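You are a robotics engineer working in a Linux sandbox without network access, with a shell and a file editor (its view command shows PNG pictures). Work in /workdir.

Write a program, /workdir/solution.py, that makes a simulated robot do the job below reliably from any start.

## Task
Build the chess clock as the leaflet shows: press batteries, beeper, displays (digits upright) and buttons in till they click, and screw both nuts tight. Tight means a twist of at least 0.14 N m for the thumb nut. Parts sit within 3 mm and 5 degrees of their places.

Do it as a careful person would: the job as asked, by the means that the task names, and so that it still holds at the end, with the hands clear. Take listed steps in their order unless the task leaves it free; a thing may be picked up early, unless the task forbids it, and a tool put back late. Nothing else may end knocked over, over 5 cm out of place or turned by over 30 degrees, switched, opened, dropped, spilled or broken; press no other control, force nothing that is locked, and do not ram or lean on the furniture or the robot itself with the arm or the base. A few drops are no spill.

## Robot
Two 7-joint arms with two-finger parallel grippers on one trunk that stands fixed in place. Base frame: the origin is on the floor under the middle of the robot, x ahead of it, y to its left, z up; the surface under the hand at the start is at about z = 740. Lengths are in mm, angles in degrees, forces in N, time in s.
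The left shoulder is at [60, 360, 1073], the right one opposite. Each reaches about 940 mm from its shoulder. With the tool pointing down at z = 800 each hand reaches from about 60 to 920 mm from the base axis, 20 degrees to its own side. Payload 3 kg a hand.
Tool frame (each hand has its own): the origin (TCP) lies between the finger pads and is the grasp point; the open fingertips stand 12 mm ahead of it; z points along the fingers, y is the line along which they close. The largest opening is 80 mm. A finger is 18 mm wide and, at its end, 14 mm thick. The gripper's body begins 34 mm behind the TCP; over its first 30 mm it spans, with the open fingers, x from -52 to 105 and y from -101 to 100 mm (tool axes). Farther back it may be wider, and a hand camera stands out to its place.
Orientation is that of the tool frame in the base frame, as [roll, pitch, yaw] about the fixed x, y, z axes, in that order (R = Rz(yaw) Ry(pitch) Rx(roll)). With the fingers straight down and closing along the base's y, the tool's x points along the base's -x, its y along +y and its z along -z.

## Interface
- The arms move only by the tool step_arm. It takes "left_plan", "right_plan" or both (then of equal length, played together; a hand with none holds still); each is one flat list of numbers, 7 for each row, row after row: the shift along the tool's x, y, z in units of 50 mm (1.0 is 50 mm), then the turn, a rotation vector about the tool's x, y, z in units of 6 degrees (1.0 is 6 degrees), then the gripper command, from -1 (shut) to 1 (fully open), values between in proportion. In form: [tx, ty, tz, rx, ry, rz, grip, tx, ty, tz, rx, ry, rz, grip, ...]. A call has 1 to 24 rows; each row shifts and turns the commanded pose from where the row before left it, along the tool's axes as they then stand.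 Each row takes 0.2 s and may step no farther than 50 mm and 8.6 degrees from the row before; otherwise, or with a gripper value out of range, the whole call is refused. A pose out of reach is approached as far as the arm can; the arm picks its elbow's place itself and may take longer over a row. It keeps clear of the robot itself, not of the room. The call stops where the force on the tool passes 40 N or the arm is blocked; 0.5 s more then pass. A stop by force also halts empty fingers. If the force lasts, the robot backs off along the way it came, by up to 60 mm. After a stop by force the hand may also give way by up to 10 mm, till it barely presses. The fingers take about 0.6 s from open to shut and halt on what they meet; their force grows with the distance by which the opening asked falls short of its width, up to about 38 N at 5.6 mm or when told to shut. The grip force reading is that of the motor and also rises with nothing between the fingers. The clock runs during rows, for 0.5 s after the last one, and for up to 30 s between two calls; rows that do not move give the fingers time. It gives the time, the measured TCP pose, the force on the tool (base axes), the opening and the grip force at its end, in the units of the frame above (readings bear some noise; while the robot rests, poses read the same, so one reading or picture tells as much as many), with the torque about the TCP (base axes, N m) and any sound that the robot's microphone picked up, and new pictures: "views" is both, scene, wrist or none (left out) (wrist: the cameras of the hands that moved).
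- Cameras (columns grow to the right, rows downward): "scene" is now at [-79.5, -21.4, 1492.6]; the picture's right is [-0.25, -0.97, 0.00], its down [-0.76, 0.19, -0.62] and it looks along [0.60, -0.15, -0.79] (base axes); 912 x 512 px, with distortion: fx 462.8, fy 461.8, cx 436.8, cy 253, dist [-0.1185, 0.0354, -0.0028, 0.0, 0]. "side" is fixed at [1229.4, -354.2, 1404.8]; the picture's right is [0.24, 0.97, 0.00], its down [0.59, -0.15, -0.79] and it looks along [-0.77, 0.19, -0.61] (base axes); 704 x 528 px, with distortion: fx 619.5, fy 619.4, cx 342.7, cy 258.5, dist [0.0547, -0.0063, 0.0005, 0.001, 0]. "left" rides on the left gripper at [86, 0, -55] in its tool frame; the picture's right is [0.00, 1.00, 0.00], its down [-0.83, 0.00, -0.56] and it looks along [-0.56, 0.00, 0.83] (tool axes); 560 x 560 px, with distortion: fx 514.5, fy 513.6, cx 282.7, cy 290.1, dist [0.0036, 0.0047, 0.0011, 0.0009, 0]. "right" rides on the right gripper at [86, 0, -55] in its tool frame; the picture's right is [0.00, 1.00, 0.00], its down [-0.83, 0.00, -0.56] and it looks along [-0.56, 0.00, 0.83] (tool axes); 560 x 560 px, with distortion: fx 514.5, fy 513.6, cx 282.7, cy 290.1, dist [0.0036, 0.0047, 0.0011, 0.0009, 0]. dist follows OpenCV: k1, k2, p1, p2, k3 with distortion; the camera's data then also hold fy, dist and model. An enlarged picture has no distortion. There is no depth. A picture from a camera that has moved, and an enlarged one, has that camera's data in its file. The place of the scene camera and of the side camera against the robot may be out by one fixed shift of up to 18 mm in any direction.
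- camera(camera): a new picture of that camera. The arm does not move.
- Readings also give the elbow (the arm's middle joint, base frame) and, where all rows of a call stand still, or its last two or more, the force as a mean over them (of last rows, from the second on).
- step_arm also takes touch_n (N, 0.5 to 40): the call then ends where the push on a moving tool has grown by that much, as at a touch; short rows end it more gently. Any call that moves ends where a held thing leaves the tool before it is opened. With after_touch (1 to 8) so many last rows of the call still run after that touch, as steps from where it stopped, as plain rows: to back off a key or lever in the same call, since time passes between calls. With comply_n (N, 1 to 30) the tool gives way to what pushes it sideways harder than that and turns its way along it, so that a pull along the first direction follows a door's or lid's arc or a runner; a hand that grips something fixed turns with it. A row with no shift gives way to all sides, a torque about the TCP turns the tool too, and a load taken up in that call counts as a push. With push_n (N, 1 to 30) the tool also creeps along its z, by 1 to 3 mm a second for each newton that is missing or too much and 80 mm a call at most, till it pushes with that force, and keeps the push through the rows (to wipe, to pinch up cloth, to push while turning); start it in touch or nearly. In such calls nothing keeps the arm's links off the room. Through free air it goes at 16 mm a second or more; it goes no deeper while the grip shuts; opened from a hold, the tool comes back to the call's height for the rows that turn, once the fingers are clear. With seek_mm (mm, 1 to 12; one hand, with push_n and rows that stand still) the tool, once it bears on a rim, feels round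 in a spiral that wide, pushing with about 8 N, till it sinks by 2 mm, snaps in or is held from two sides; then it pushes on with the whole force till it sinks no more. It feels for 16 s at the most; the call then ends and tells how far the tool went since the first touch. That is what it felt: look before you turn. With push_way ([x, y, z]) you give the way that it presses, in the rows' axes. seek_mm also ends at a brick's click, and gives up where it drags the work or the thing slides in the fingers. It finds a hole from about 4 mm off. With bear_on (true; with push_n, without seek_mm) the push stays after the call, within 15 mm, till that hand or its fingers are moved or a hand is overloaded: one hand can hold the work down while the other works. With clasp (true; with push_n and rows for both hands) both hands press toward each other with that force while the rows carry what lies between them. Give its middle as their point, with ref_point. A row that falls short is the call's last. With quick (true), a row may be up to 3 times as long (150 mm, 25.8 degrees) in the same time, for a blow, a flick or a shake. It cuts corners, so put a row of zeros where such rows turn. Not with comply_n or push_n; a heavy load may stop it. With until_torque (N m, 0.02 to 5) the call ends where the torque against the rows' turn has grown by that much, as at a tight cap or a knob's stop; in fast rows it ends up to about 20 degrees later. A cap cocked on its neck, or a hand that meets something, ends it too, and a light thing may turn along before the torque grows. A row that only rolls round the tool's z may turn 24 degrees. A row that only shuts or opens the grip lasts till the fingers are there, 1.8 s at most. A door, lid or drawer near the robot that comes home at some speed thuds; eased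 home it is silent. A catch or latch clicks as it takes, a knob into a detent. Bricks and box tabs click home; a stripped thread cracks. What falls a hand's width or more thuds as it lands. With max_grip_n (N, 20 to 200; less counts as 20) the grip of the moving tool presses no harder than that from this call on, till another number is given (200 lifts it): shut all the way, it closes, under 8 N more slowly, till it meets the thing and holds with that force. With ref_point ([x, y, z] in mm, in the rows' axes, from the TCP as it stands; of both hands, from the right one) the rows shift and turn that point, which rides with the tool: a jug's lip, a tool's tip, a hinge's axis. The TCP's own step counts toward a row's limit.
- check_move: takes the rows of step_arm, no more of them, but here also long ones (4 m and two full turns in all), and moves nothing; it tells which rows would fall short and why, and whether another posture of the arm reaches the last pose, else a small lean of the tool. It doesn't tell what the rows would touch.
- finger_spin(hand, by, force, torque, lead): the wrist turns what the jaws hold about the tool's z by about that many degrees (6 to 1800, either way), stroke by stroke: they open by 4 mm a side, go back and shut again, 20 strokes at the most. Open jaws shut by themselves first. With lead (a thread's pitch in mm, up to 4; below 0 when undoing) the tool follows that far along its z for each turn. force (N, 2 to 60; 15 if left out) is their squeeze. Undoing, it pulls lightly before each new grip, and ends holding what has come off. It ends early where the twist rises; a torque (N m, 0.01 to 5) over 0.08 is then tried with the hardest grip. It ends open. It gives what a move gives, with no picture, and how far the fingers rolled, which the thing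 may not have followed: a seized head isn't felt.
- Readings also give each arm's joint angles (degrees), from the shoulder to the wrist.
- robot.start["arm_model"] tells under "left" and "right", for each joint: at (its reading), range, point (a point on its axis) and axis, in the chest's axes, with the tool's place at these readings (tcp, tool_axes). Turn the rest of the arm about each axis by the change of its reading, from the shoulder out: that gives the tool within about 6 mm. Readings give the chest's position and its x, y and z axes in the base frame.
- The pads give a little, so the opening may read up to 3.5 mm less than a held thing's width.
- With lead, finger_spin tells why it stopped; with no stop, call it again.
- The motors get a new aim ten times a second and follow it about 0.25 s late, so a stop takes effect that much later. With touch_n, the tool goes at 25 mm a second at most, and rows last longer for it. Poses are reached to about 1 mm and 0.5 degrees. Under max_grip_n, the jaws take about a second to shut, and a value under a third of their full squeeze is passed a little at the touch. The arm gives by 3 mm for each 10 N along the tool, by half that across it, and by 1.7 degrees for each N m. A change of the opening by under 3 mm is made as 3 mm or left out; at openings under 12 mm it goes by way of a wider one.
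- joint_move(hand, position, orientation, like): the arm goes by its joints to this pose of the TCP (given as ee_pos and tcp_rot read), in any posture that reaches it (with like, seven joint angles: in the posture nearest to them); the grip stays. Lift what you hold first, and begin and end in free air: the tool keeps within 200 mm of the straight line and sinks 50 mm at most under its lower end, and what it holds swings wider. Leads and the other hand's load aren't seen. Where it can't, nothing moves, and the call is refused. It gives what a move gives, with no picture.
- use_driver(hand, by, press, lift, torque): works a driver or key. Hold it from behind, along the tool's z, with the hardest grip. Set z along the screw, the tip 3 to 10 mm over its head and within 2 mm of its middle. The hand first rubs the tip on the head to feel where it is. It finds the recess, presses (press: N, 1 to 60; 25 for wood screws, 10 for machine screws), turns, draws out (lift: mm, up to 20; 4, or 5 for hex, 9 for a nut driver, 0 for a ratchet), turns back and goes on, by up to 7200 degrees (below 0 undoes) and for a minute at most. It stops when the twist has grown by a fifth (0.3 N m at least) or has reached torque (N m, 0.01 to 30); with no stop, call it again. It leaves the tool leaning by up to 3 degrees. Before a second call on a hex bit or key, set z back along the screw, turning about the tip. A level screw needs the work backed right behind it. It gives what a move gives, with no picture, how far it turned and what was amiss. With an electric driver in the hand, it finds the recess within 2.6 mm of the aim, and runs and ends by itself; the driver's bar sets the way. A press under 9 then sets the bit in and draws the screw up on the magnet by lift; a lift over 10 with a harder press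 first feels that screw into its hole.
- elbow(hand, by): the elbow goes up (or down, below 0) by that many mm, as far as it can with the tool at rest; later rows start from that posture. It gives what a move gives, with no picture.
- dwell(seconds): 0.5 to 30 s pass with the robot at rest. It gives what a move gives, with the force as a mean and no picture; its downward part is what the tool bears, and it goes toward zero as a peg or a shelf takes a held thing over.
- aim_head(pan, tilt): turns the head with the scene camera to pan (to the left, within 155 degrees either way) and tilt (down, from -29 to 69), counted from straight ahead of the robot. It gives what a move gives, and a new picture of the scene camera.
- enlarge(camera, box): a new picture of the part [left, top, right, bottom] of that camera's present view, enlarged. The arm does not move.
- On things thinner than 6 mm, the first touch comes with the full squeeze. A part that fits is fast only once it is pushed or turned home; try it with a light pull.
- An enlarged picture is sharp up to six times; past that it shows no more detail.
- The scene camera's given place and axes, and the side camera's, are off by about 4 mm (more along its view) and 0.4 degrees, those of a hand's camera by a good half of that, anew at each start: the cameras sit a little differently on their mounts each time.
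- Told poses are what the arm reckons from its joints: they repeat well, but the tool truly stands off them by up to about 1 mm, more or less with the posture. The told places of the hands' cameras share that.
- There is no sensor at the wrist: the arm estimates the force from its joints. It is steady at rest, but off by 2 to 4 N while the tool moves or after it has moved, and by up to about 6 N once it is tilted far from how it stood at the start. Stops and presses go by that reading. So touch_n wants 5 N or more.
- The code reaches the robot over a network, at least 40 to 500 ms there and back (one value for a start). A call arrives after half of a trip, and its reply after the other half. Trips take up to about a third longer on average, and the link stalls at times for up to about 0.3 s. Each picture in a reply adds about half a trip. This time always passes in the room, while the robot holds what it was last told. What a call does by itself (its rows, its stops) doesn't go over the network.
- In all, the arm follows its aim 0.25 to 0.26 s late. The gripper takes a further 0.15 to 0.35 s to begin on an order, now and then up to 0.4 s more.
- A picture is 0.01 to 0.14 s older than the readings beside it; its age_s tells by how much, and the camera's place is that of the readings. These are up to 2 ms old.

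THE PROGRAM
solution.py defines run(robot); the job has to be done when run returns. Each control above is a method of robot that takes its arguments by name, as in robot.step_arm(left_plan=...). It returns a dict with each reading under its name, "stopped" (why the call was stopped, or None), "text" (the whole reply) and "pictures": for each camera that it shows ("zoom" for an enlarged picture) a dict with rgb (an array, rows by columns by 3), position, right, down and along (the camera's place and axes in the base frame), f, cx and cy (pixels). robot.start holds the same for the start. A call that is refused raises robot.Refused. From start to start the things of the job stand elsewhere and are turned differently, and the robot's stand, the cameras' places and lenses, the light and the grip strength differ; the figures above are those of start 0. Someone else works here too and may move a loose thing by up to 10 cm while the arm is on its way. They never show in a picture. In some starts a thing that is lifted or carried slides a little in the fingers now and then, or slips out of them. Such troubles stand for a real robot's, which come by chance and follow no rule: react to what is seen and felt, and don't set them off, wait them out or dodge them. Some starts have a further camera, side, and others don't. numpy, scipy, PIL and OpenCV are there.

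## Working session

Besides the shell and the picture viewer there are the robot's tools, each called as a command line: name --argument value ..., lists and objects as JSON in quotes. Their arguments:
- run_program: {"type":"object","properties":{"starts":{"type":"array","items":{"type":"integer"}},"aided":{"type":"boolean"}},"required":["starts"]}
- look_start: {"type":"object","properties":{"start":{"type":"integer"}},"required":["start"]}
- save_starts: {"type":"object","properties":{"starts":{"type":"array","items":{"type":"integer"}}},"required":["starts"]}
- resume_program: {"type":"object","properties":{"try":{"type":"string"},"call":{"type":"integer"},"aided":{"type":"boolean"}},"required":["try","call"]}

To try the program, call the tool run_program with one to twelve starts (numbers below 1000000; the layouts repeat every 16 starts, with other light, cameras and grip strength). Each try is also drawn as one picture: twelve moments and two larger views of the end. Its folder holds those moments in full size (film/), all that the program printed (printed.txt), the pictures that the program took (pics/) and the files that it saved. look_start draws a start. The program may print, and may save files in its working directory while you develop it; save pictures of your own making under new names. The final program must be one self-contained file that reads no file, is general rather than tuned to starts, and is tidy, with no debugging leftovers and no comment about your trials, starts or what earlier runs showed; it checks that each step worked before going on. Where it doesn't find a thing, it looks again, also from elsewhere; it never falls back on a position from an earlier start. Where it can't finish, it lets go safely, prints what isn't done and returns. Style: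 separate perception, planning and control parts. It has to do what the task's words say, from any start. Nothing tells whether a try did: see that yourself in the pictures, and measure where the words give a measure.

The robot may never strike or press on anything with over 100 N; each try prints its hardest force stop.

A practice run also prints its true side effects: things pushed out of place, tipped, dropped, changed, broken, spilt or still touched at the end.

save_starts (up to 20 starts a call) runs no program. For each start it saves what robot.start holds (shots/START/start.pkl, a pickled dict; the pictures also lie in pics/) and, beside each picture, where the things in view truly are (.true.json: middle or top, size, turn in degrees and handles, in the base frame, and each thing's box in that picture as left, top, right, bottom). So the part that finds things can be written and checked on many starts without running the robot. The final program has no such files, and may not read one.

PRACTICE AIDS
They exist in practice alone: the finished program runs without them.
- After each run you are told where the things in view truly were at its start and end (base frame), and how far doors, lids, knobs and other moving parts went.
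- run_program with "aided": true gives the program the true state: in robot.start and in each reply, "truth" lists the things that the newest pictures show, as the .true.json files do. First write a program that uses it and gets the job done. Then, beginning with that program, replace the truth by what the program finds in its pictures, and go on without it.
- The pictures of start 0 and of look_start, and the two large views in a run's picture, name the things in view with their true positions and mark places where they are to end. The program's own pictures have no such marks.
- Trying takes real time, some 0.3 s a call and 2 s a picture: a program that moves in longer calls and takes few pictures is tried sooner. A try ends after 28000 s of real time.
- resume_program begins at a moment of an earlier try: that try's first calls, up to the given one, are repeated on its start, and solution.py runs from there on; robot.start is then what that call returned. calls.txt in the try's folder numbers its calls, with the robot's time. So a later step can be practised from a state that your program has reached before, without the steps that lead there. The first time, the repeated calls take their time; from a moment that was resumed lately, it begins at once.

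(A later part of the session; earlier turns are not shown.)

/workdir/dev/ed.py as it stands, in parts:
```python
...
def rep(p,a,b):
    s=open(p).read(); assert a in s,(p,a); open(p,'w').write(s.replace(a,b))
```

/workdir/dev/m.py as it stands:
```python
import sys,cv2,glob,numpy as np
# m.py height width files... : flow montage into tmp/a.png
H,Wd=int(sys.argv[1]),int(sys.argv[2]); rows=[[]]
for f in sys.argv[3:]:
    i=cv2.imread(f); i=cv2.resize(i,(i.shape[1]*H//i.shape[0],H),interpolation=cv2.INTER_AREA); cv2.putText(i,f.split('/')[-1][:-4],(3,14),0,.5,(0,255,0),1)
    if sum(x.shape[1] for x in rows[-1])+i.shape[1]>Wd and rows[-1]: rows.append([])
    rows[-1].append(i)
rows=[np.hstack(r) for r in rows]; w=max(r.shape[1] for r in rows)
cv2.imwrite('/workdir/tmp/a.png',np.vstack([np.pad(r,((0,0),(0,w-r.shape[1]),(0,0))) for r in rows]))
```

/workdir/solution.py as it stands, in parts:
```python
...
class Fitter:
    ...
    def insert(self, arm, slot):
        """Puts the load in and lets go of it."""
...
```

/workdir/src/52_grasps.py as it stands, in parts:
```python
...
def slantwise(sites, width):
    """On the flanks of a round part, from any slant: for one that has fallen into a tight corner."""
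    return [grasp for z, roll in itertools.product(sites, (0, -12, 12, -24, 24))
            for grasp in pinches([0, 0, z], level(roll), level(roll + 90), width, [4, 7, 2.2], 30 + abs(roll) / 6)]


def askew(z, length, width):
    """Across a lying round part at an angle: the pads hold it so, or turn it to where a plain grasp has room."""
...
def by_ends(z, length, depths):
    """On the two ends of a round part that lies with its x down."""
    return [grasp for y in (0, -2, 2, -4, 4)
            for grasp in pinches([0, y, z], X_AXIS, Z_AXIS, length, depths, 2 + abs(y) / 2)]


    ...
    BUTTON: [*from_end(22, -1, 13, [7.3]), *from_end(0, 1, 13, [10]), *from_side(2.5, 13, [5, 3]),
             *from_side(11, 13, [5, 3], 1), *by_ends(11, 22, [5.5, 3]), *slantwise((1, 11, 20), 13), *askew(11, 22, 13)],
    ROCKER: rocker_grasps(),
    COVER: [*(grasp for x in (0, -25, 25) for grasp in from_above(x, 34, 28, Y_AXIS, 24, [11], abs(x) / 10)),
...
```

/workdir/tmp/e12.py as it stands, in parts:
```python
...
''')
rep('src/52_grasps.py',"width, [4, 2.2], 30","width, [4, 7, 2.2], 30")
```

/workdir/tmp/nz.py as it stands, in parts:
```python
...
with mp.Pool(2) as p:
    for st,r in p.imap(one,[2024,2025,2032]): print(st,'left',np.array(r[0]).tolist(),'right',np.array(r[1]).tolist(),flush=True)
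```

View /workdir/runs/069_start2073/film.png

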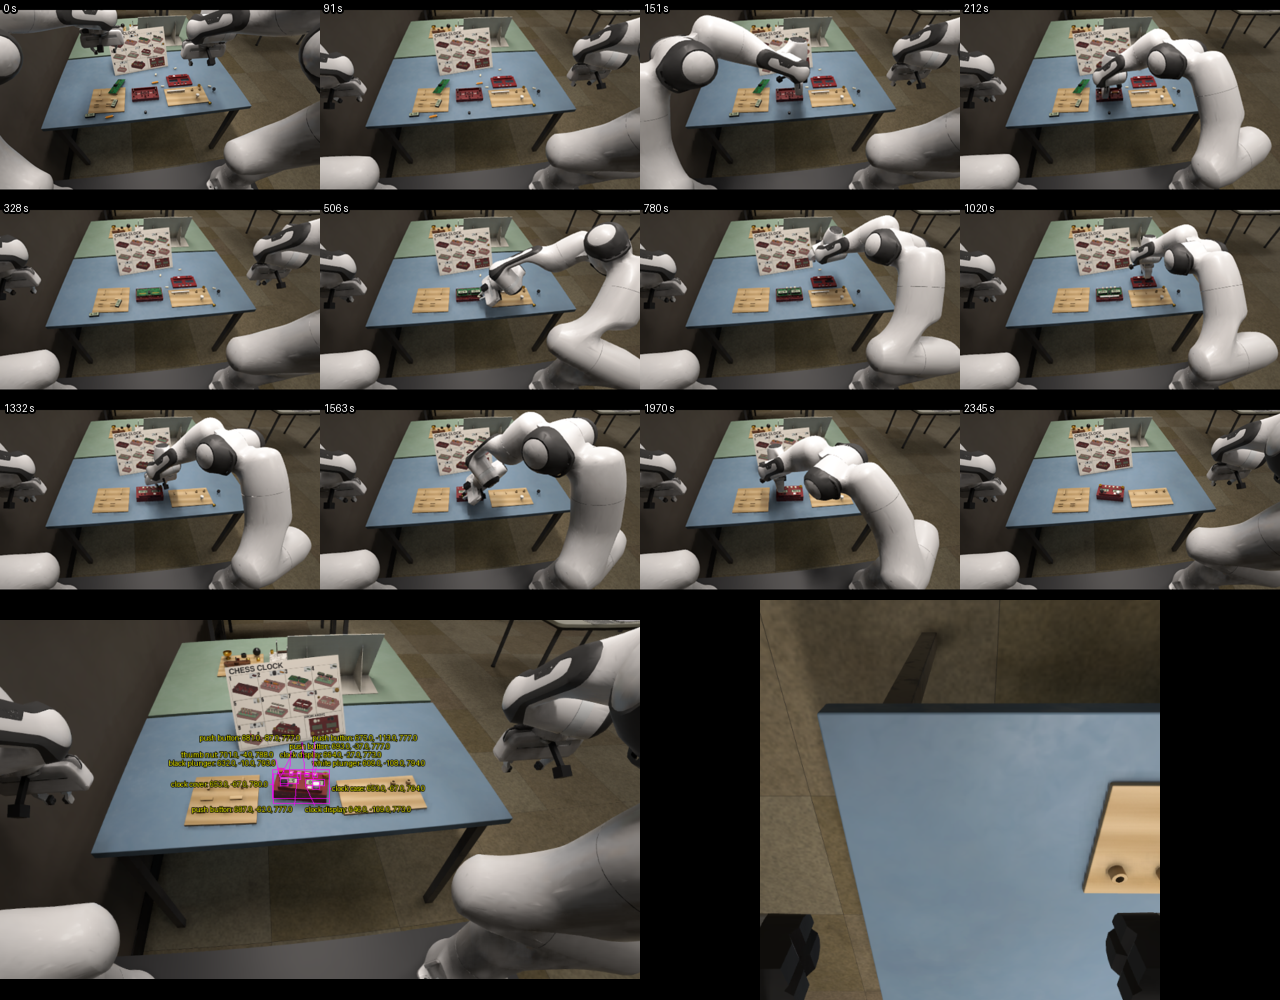

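```bash
cd /workdir && python - <<'E'
s=open('tmp/j58.py').read()
i=s.index('D="""'); j=s.index('"""',i+5)+3
D='''D="""2044 657 70 2|658 56 770 2|656 103 770 2|657 70 780 2|607 103 794|707 105 793|697 57 755 -178|617 54 755 -178|657 56 753|699 69 773 2|615 67 773 2|697 39 777|619 37 777|645 38 777|671 39 777|731 40 788
2045 634 38 -91|620 38 770 -91|667 37 770 -91|634 38 780 -91|670 87 794|668 -12 793|619 -2 755 89|621 78 755 89|620 38 753|631 -5 773 -91|633 79 773 -91|602 25 777|603 77 777|601 -1 777|602 51 777|601 -35 788
2046 635 64 9|637 50 770 9|630 97 770 -171|636 64 780 9|582 91 794|680 106 793|598 44 755 9|677 56 755 9|637 50 753|594 55 773 9|677 68 773 9|627 30 777|601 26 777|653 34 777|678 38 777|568 22 788
2047 671 13 -177|670 27 770 -177|672 -20 770 -177|671 14 780 -177|722 -18 794|623 -22 793|630 25 755 2|710 29 755 3|670 27 753|629 13 773 -177|713 17 773 -177|656 44 777|630 43 777|708 47 777|682 46 777|596 41 788
2048 694 -84 90|709 -84 770 90|661 -84 770 -90|695 -83 780 90|661 -133 794|662 -33 793|708 -124 755 90|708 -44 755 90|708 -84 753|696 -126 773 90|697 -42 773 90|727 -123 777|727 -45 777|727 -71 777|727 -97 777|727 -11 788
2049 531 -37 -176|530 -22 770 -175|534 -70 770 -176|532 -36 780 -176|584 -65 794|485 -73 793|490 -26 755 5|570 -20 755 4|530 -23 753|573 -31 773 -175|489 -38 773 -175|568 -1 777|516 -5 777|542 -3 777|490 -8 777|601 1 788
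2050 594 -35 -91|579 -34 770 -91|628 -35 770 -91|594 -34 780 -91|629 17 793|628 -84 794|579 -74 755 89|580 6 755 89|580 -34 753|592 8 773 -90|591 -76 773 -91|561 -72 777|561 -20 777|561 -46 777|562 6 777|563 39 788
2051 619 -15 -180|619 -1 770 180|619 -48 770 180|618 -14 780 180|668 -48 794|568 -48 793|659 -1 755 0|579 -1 755 0|619 -1 753|577 -13 773 180|661 -13 773 180|606 17 777|632 17 777|658 17 777|580 17 777|546 17 788
2068 604 -30 -88|590 -30 770 -88|638 -28 770 -88|604 -30 780 -88|637 21 794|641 -79 793|591 -70 755 -88|588 10 755 92|590 -30 753|604 -72 773 -88|600 12 773 -88|573 -70 777|570 8 777|572 -44 777|571 -18 777|575 -104 788
2069 582 -99 -88|569 -100 770 -88|616 -99 770 -88|583 -100 780 -89|615 -49 794|617 -149 793|567 -60 755 91|569 -140 755 91|568 -100 753|582 -141 773 -88|580 -57 773 -88|551 -113 777|550 -87 777|550 -61 777|552 -139 777|552 -173 788
2070 515 -151 -76|501 -154 770 -77|547 -142 770 -76|515 -150 780 -76|537 -94 794|561 -191 793|491 -115 755 104|510 -193 755 -76|501 -154 753|523 -192 773 -77|503 -110 773 -77|493 -196 777|475 -120 777|481 -145 777|487 -170 777|466 -87 788
2073 653 -67 77|667 -71 770 77|620 -60 770 -103|653 -67 780 77|609 -108 794|632 -10 793|657 -110 755 77|676 -32 755 77|666 -71 753|664 -27 773 77|646 -109 773 77|693 -37 777|675 -113 777|687 -62 777|681 -87 777|701 -4 788"""'''
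open('tmp/j69.py','w').write(s[:i]+D+s[j:])
n=open('tmp/nz.py').read()
i=n.index('END={'); j=n.index('\n',i)
END={int(l.split()[0]):tuple(int(x) for x in l.split('|')[0].split()[1:]) for l in D[5:-3].split('\n')}
n=n[:i]+f'END={END}'+n[j:]
open('tmp/nz69.py','w').write(n.replace('058_','069_').replace('[2024,2025,2032]','list(END)'))
E
python tmp/j69.py; timeout 500 python tmp/nz69.py
```

```text
2044 (1.5, 0, 'white') worst turn 0.0
2045 (1.3, 0, 'white') worst turn 0.0
2046 (2.2, 0, 'white') worst turn 0.0
2047 (1.7, 0, 'black') worst turn 1.0
2048 (2.3, 0, 'black') worst turn 0.0
2049 (2.6, 0, 'white') worst turn 1.0
2050 (2.7, 0, 'white') worst turn 1.0
2051 (1.5, 0, 'white') worst turn 0.0
2068 (1.4, 0, 'black') worst turn 0.0
2069 (1.5, 0, 'white') worst turn 1.0
2070 (1.4, 0, 'btn') worst turn 1.0
2073 (1.2, 0, 'black') worst turn 0.0
2044 left [2.5, 3.5, 3.1, -1.8, -1.8, 1.1, 0.4] right [2.5, 1.5, 2.0, -0.2, -0.5, -0.5, 0.5, 1.0, 0.4]
2045 left [2.2, 1.8, 1.7, -0.5, -0.5, -0.5, -0.5, -0.6, -0.1, -0.4, -0.3] right [2.4, 1.6, 1.8, -0.6, -0.7, -0.6, -0.6]
2046 left [3.5, 3.0, 3.4, -1.6, -1.5, -0.1, 1.3, -1.3] right [2.2, 2.3, -1.3, -1.3, -2.0, -1.4, -1.8]
2047 left [1.9, 2.7, 2.4, 1.0, 0.6, 0.6, -0.4, -0.5, -0.5, -0.5, -0.5] right [2.8, 3.3, 3.0, -0.2, -0.3, -0.4, -0.4, -0.2, 0.1, -0.6, -0.3, -0.1]
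2048 left [1.4, 1.1, -0.7, -1.8, -1.8, -1.9] right [2.3, 1.4, 1.6, -0.5, -0.7, -0.6, -0.6, -1.0, -0.4]
2049 left [2.1, 1.4, 1.7, 1.0, -0.7, -0.8, -0.9, -0.7, -0.8, -0.7] right [3.6, 3.2, -0.7, -0.7, -1.0, -0.7]
2050 left [-0.3, -0.7, -0.3] right [3.2, 3.8, -0.9, -0.7]
2051 left [3.4, 3.0, 3.2, 0.9, 0.6, 0.6, 0.7, 0.6, 0.7, -0.3, 0.4, -0.1, 0.4, 0.4, 0.4] right [1.7, 1.9, 1.7, -0.5, -0.6, -0.2, -0.2, -0.1, -0.3]
2068 left [0.6, -1.7, -1.0, 0.4] right [3.8, 3.1, 2.3, -0.8, -0.4, -0.5, -0.4, -1.4, 2.2]
2069 left [3.4, 2.7, 3.0, -0.5, 0.7, 0.6, 0.2, 0.7] right [3.1, 2.5, 2.2, -0.2, -0.8, -0.4, -0.7, 1.0]
2070 left [3.2, 3.3, 2.6, -0.7, 0.1, 0.1, 0.2] right [3.3, 3.3, 2.1, -0.0, -1.0, -0.5, 1.2]
2073 left [-2.5] right [-0.3, -0.4, -0.2, -0.1, 0.0, 0.3, -0.2, -0.1]
```

```bash
cd /workdir && P=runs/069_start2073/pics; python dev/m.py 560 1700 $P/900_zoom.png $P/910_zoom.png $P/935_zoom.png $P/954_zoom.png $P/1000_right.png $P/1038_right.png $P/1002_right.png $P/1036_zoom.png $P/986_zoom.png
```

```text
(no output)
```

View /workdir/tmp/a.png

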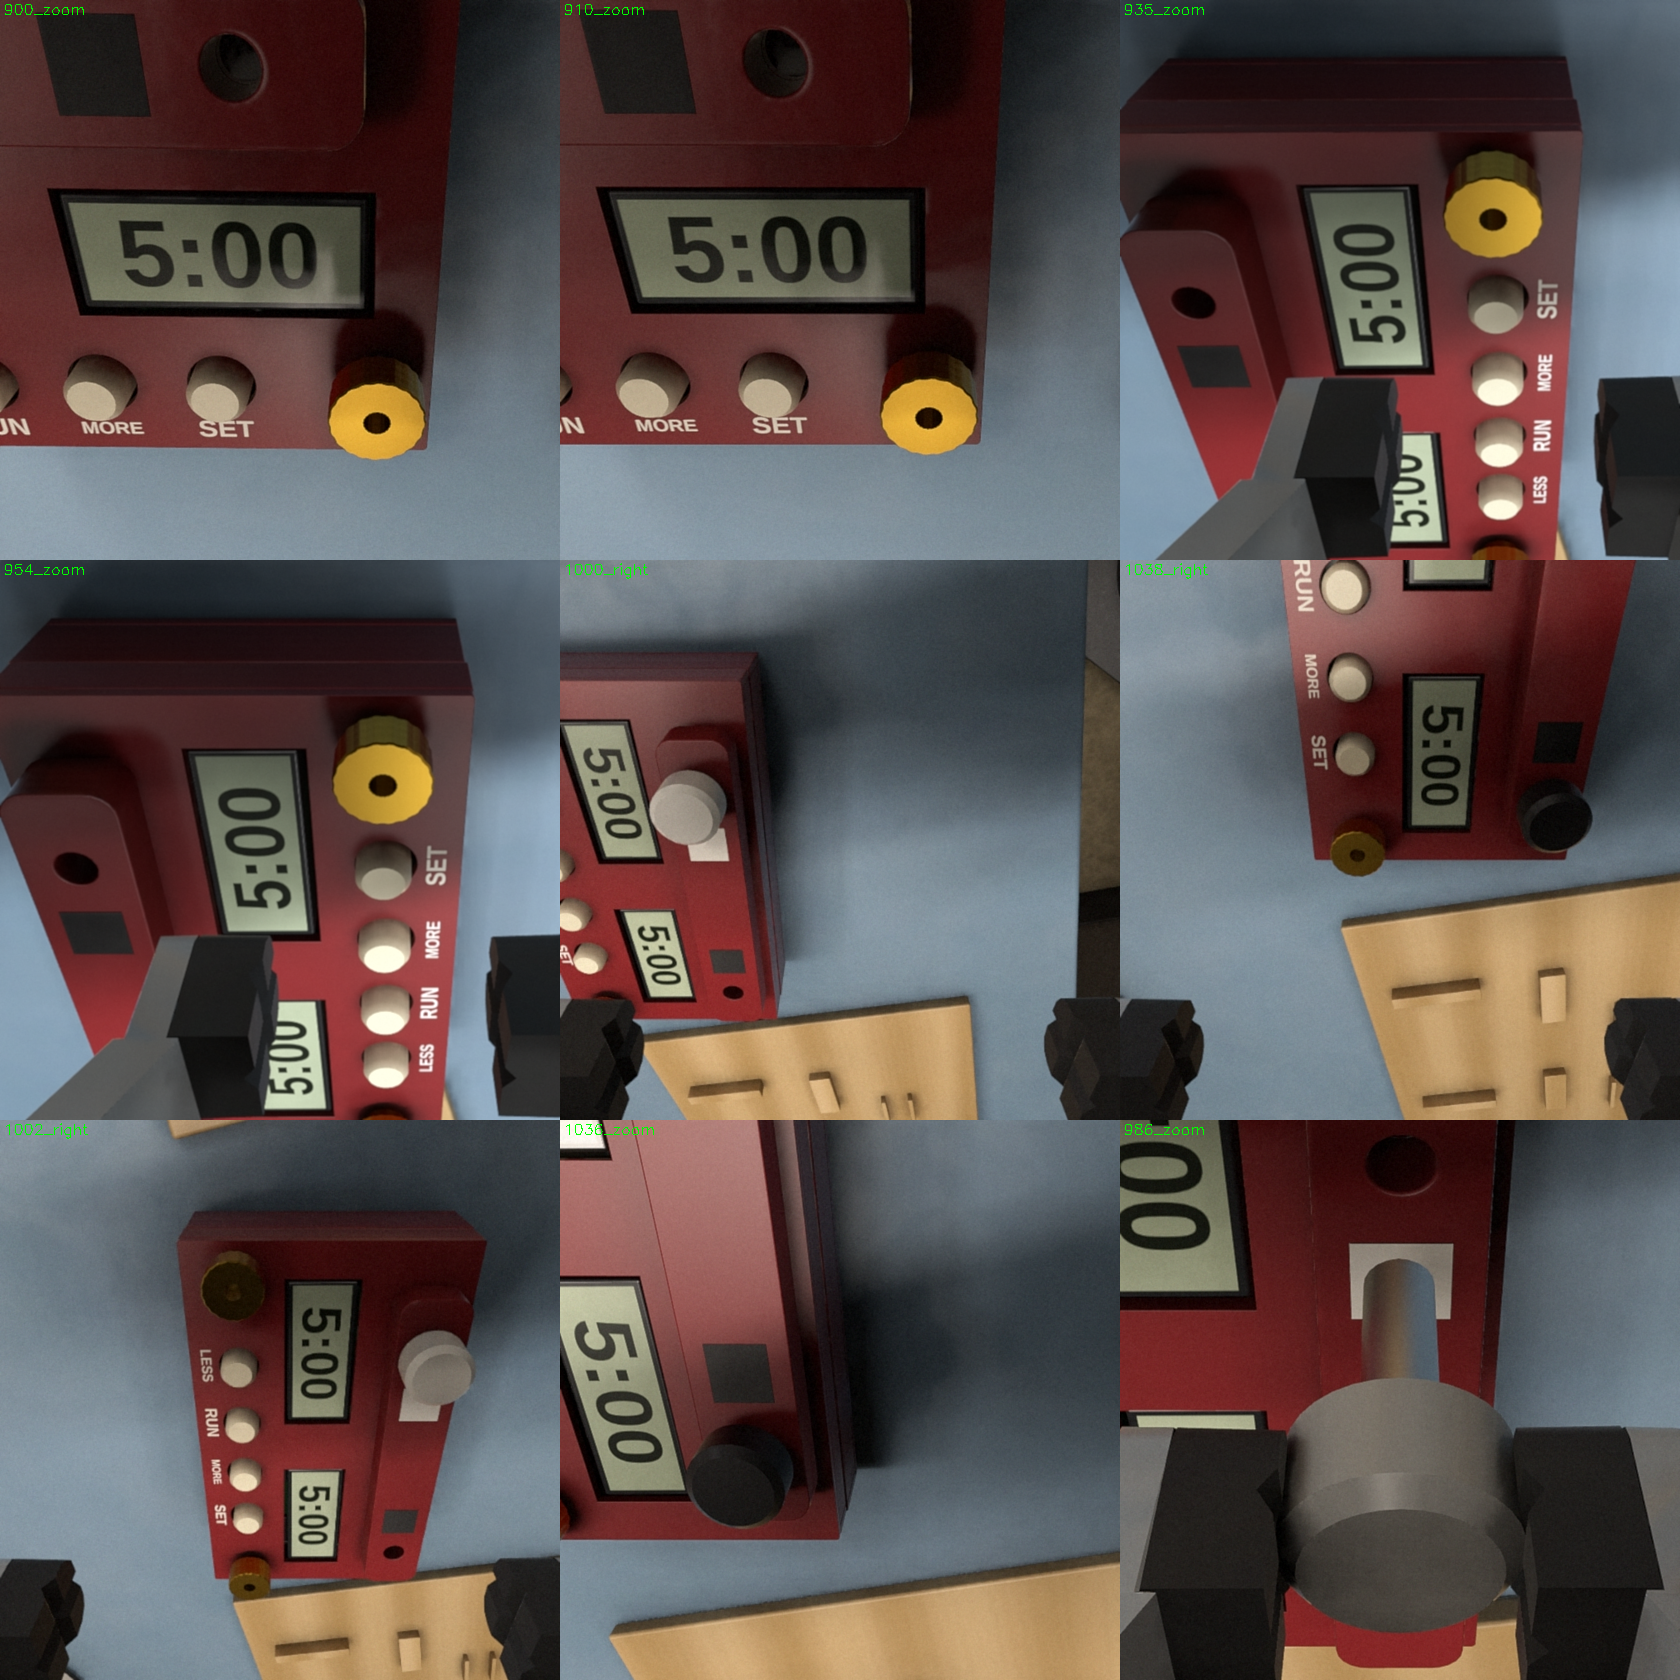

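```bash
cd /workdir && python - <<'E'
import sys; sys.path.insert(0,'dev')
from ed import rep
rep('src/52_grasps.py','''*by_ends(11, 22, [5.5, 3]), *slantwise((1, 11, 20), 13), *askew(11, 22, 13)],''',
'''*by_ends(11, 22, [5.5, 3]), *slantwise((1, 11, 20), 13),
             *askew(11, 22, 13)],''')
E
dev/mk.sh && python dev/unused.py; diff tmp/final_v15.py solution.py; awk 'length>120' solution.py | wc -l; python -c "import solution"; cp solution.py tmp/final_v16.py; rm -rf tmp/src_v16; cp -r src tmp/src_v16
```

```text
long calibrate 36
local strike left_open
local strike left_open
name left_open
name left_open
1679c1679,1680
<              *from_side(11, 13, [5, 3], 1), *by_ends(11, 22, [5.5, 3]), *slantwise((1, 11, 20), 13), *askew(11, 22, 13)],
---
>              *from_side(11, 13, [5, 3], 1), *by_ends(11, 22, [5.5, 3]), *slantwise((1, 11, 20), 13),
>              *askew(11, 22, 13)],
0
```

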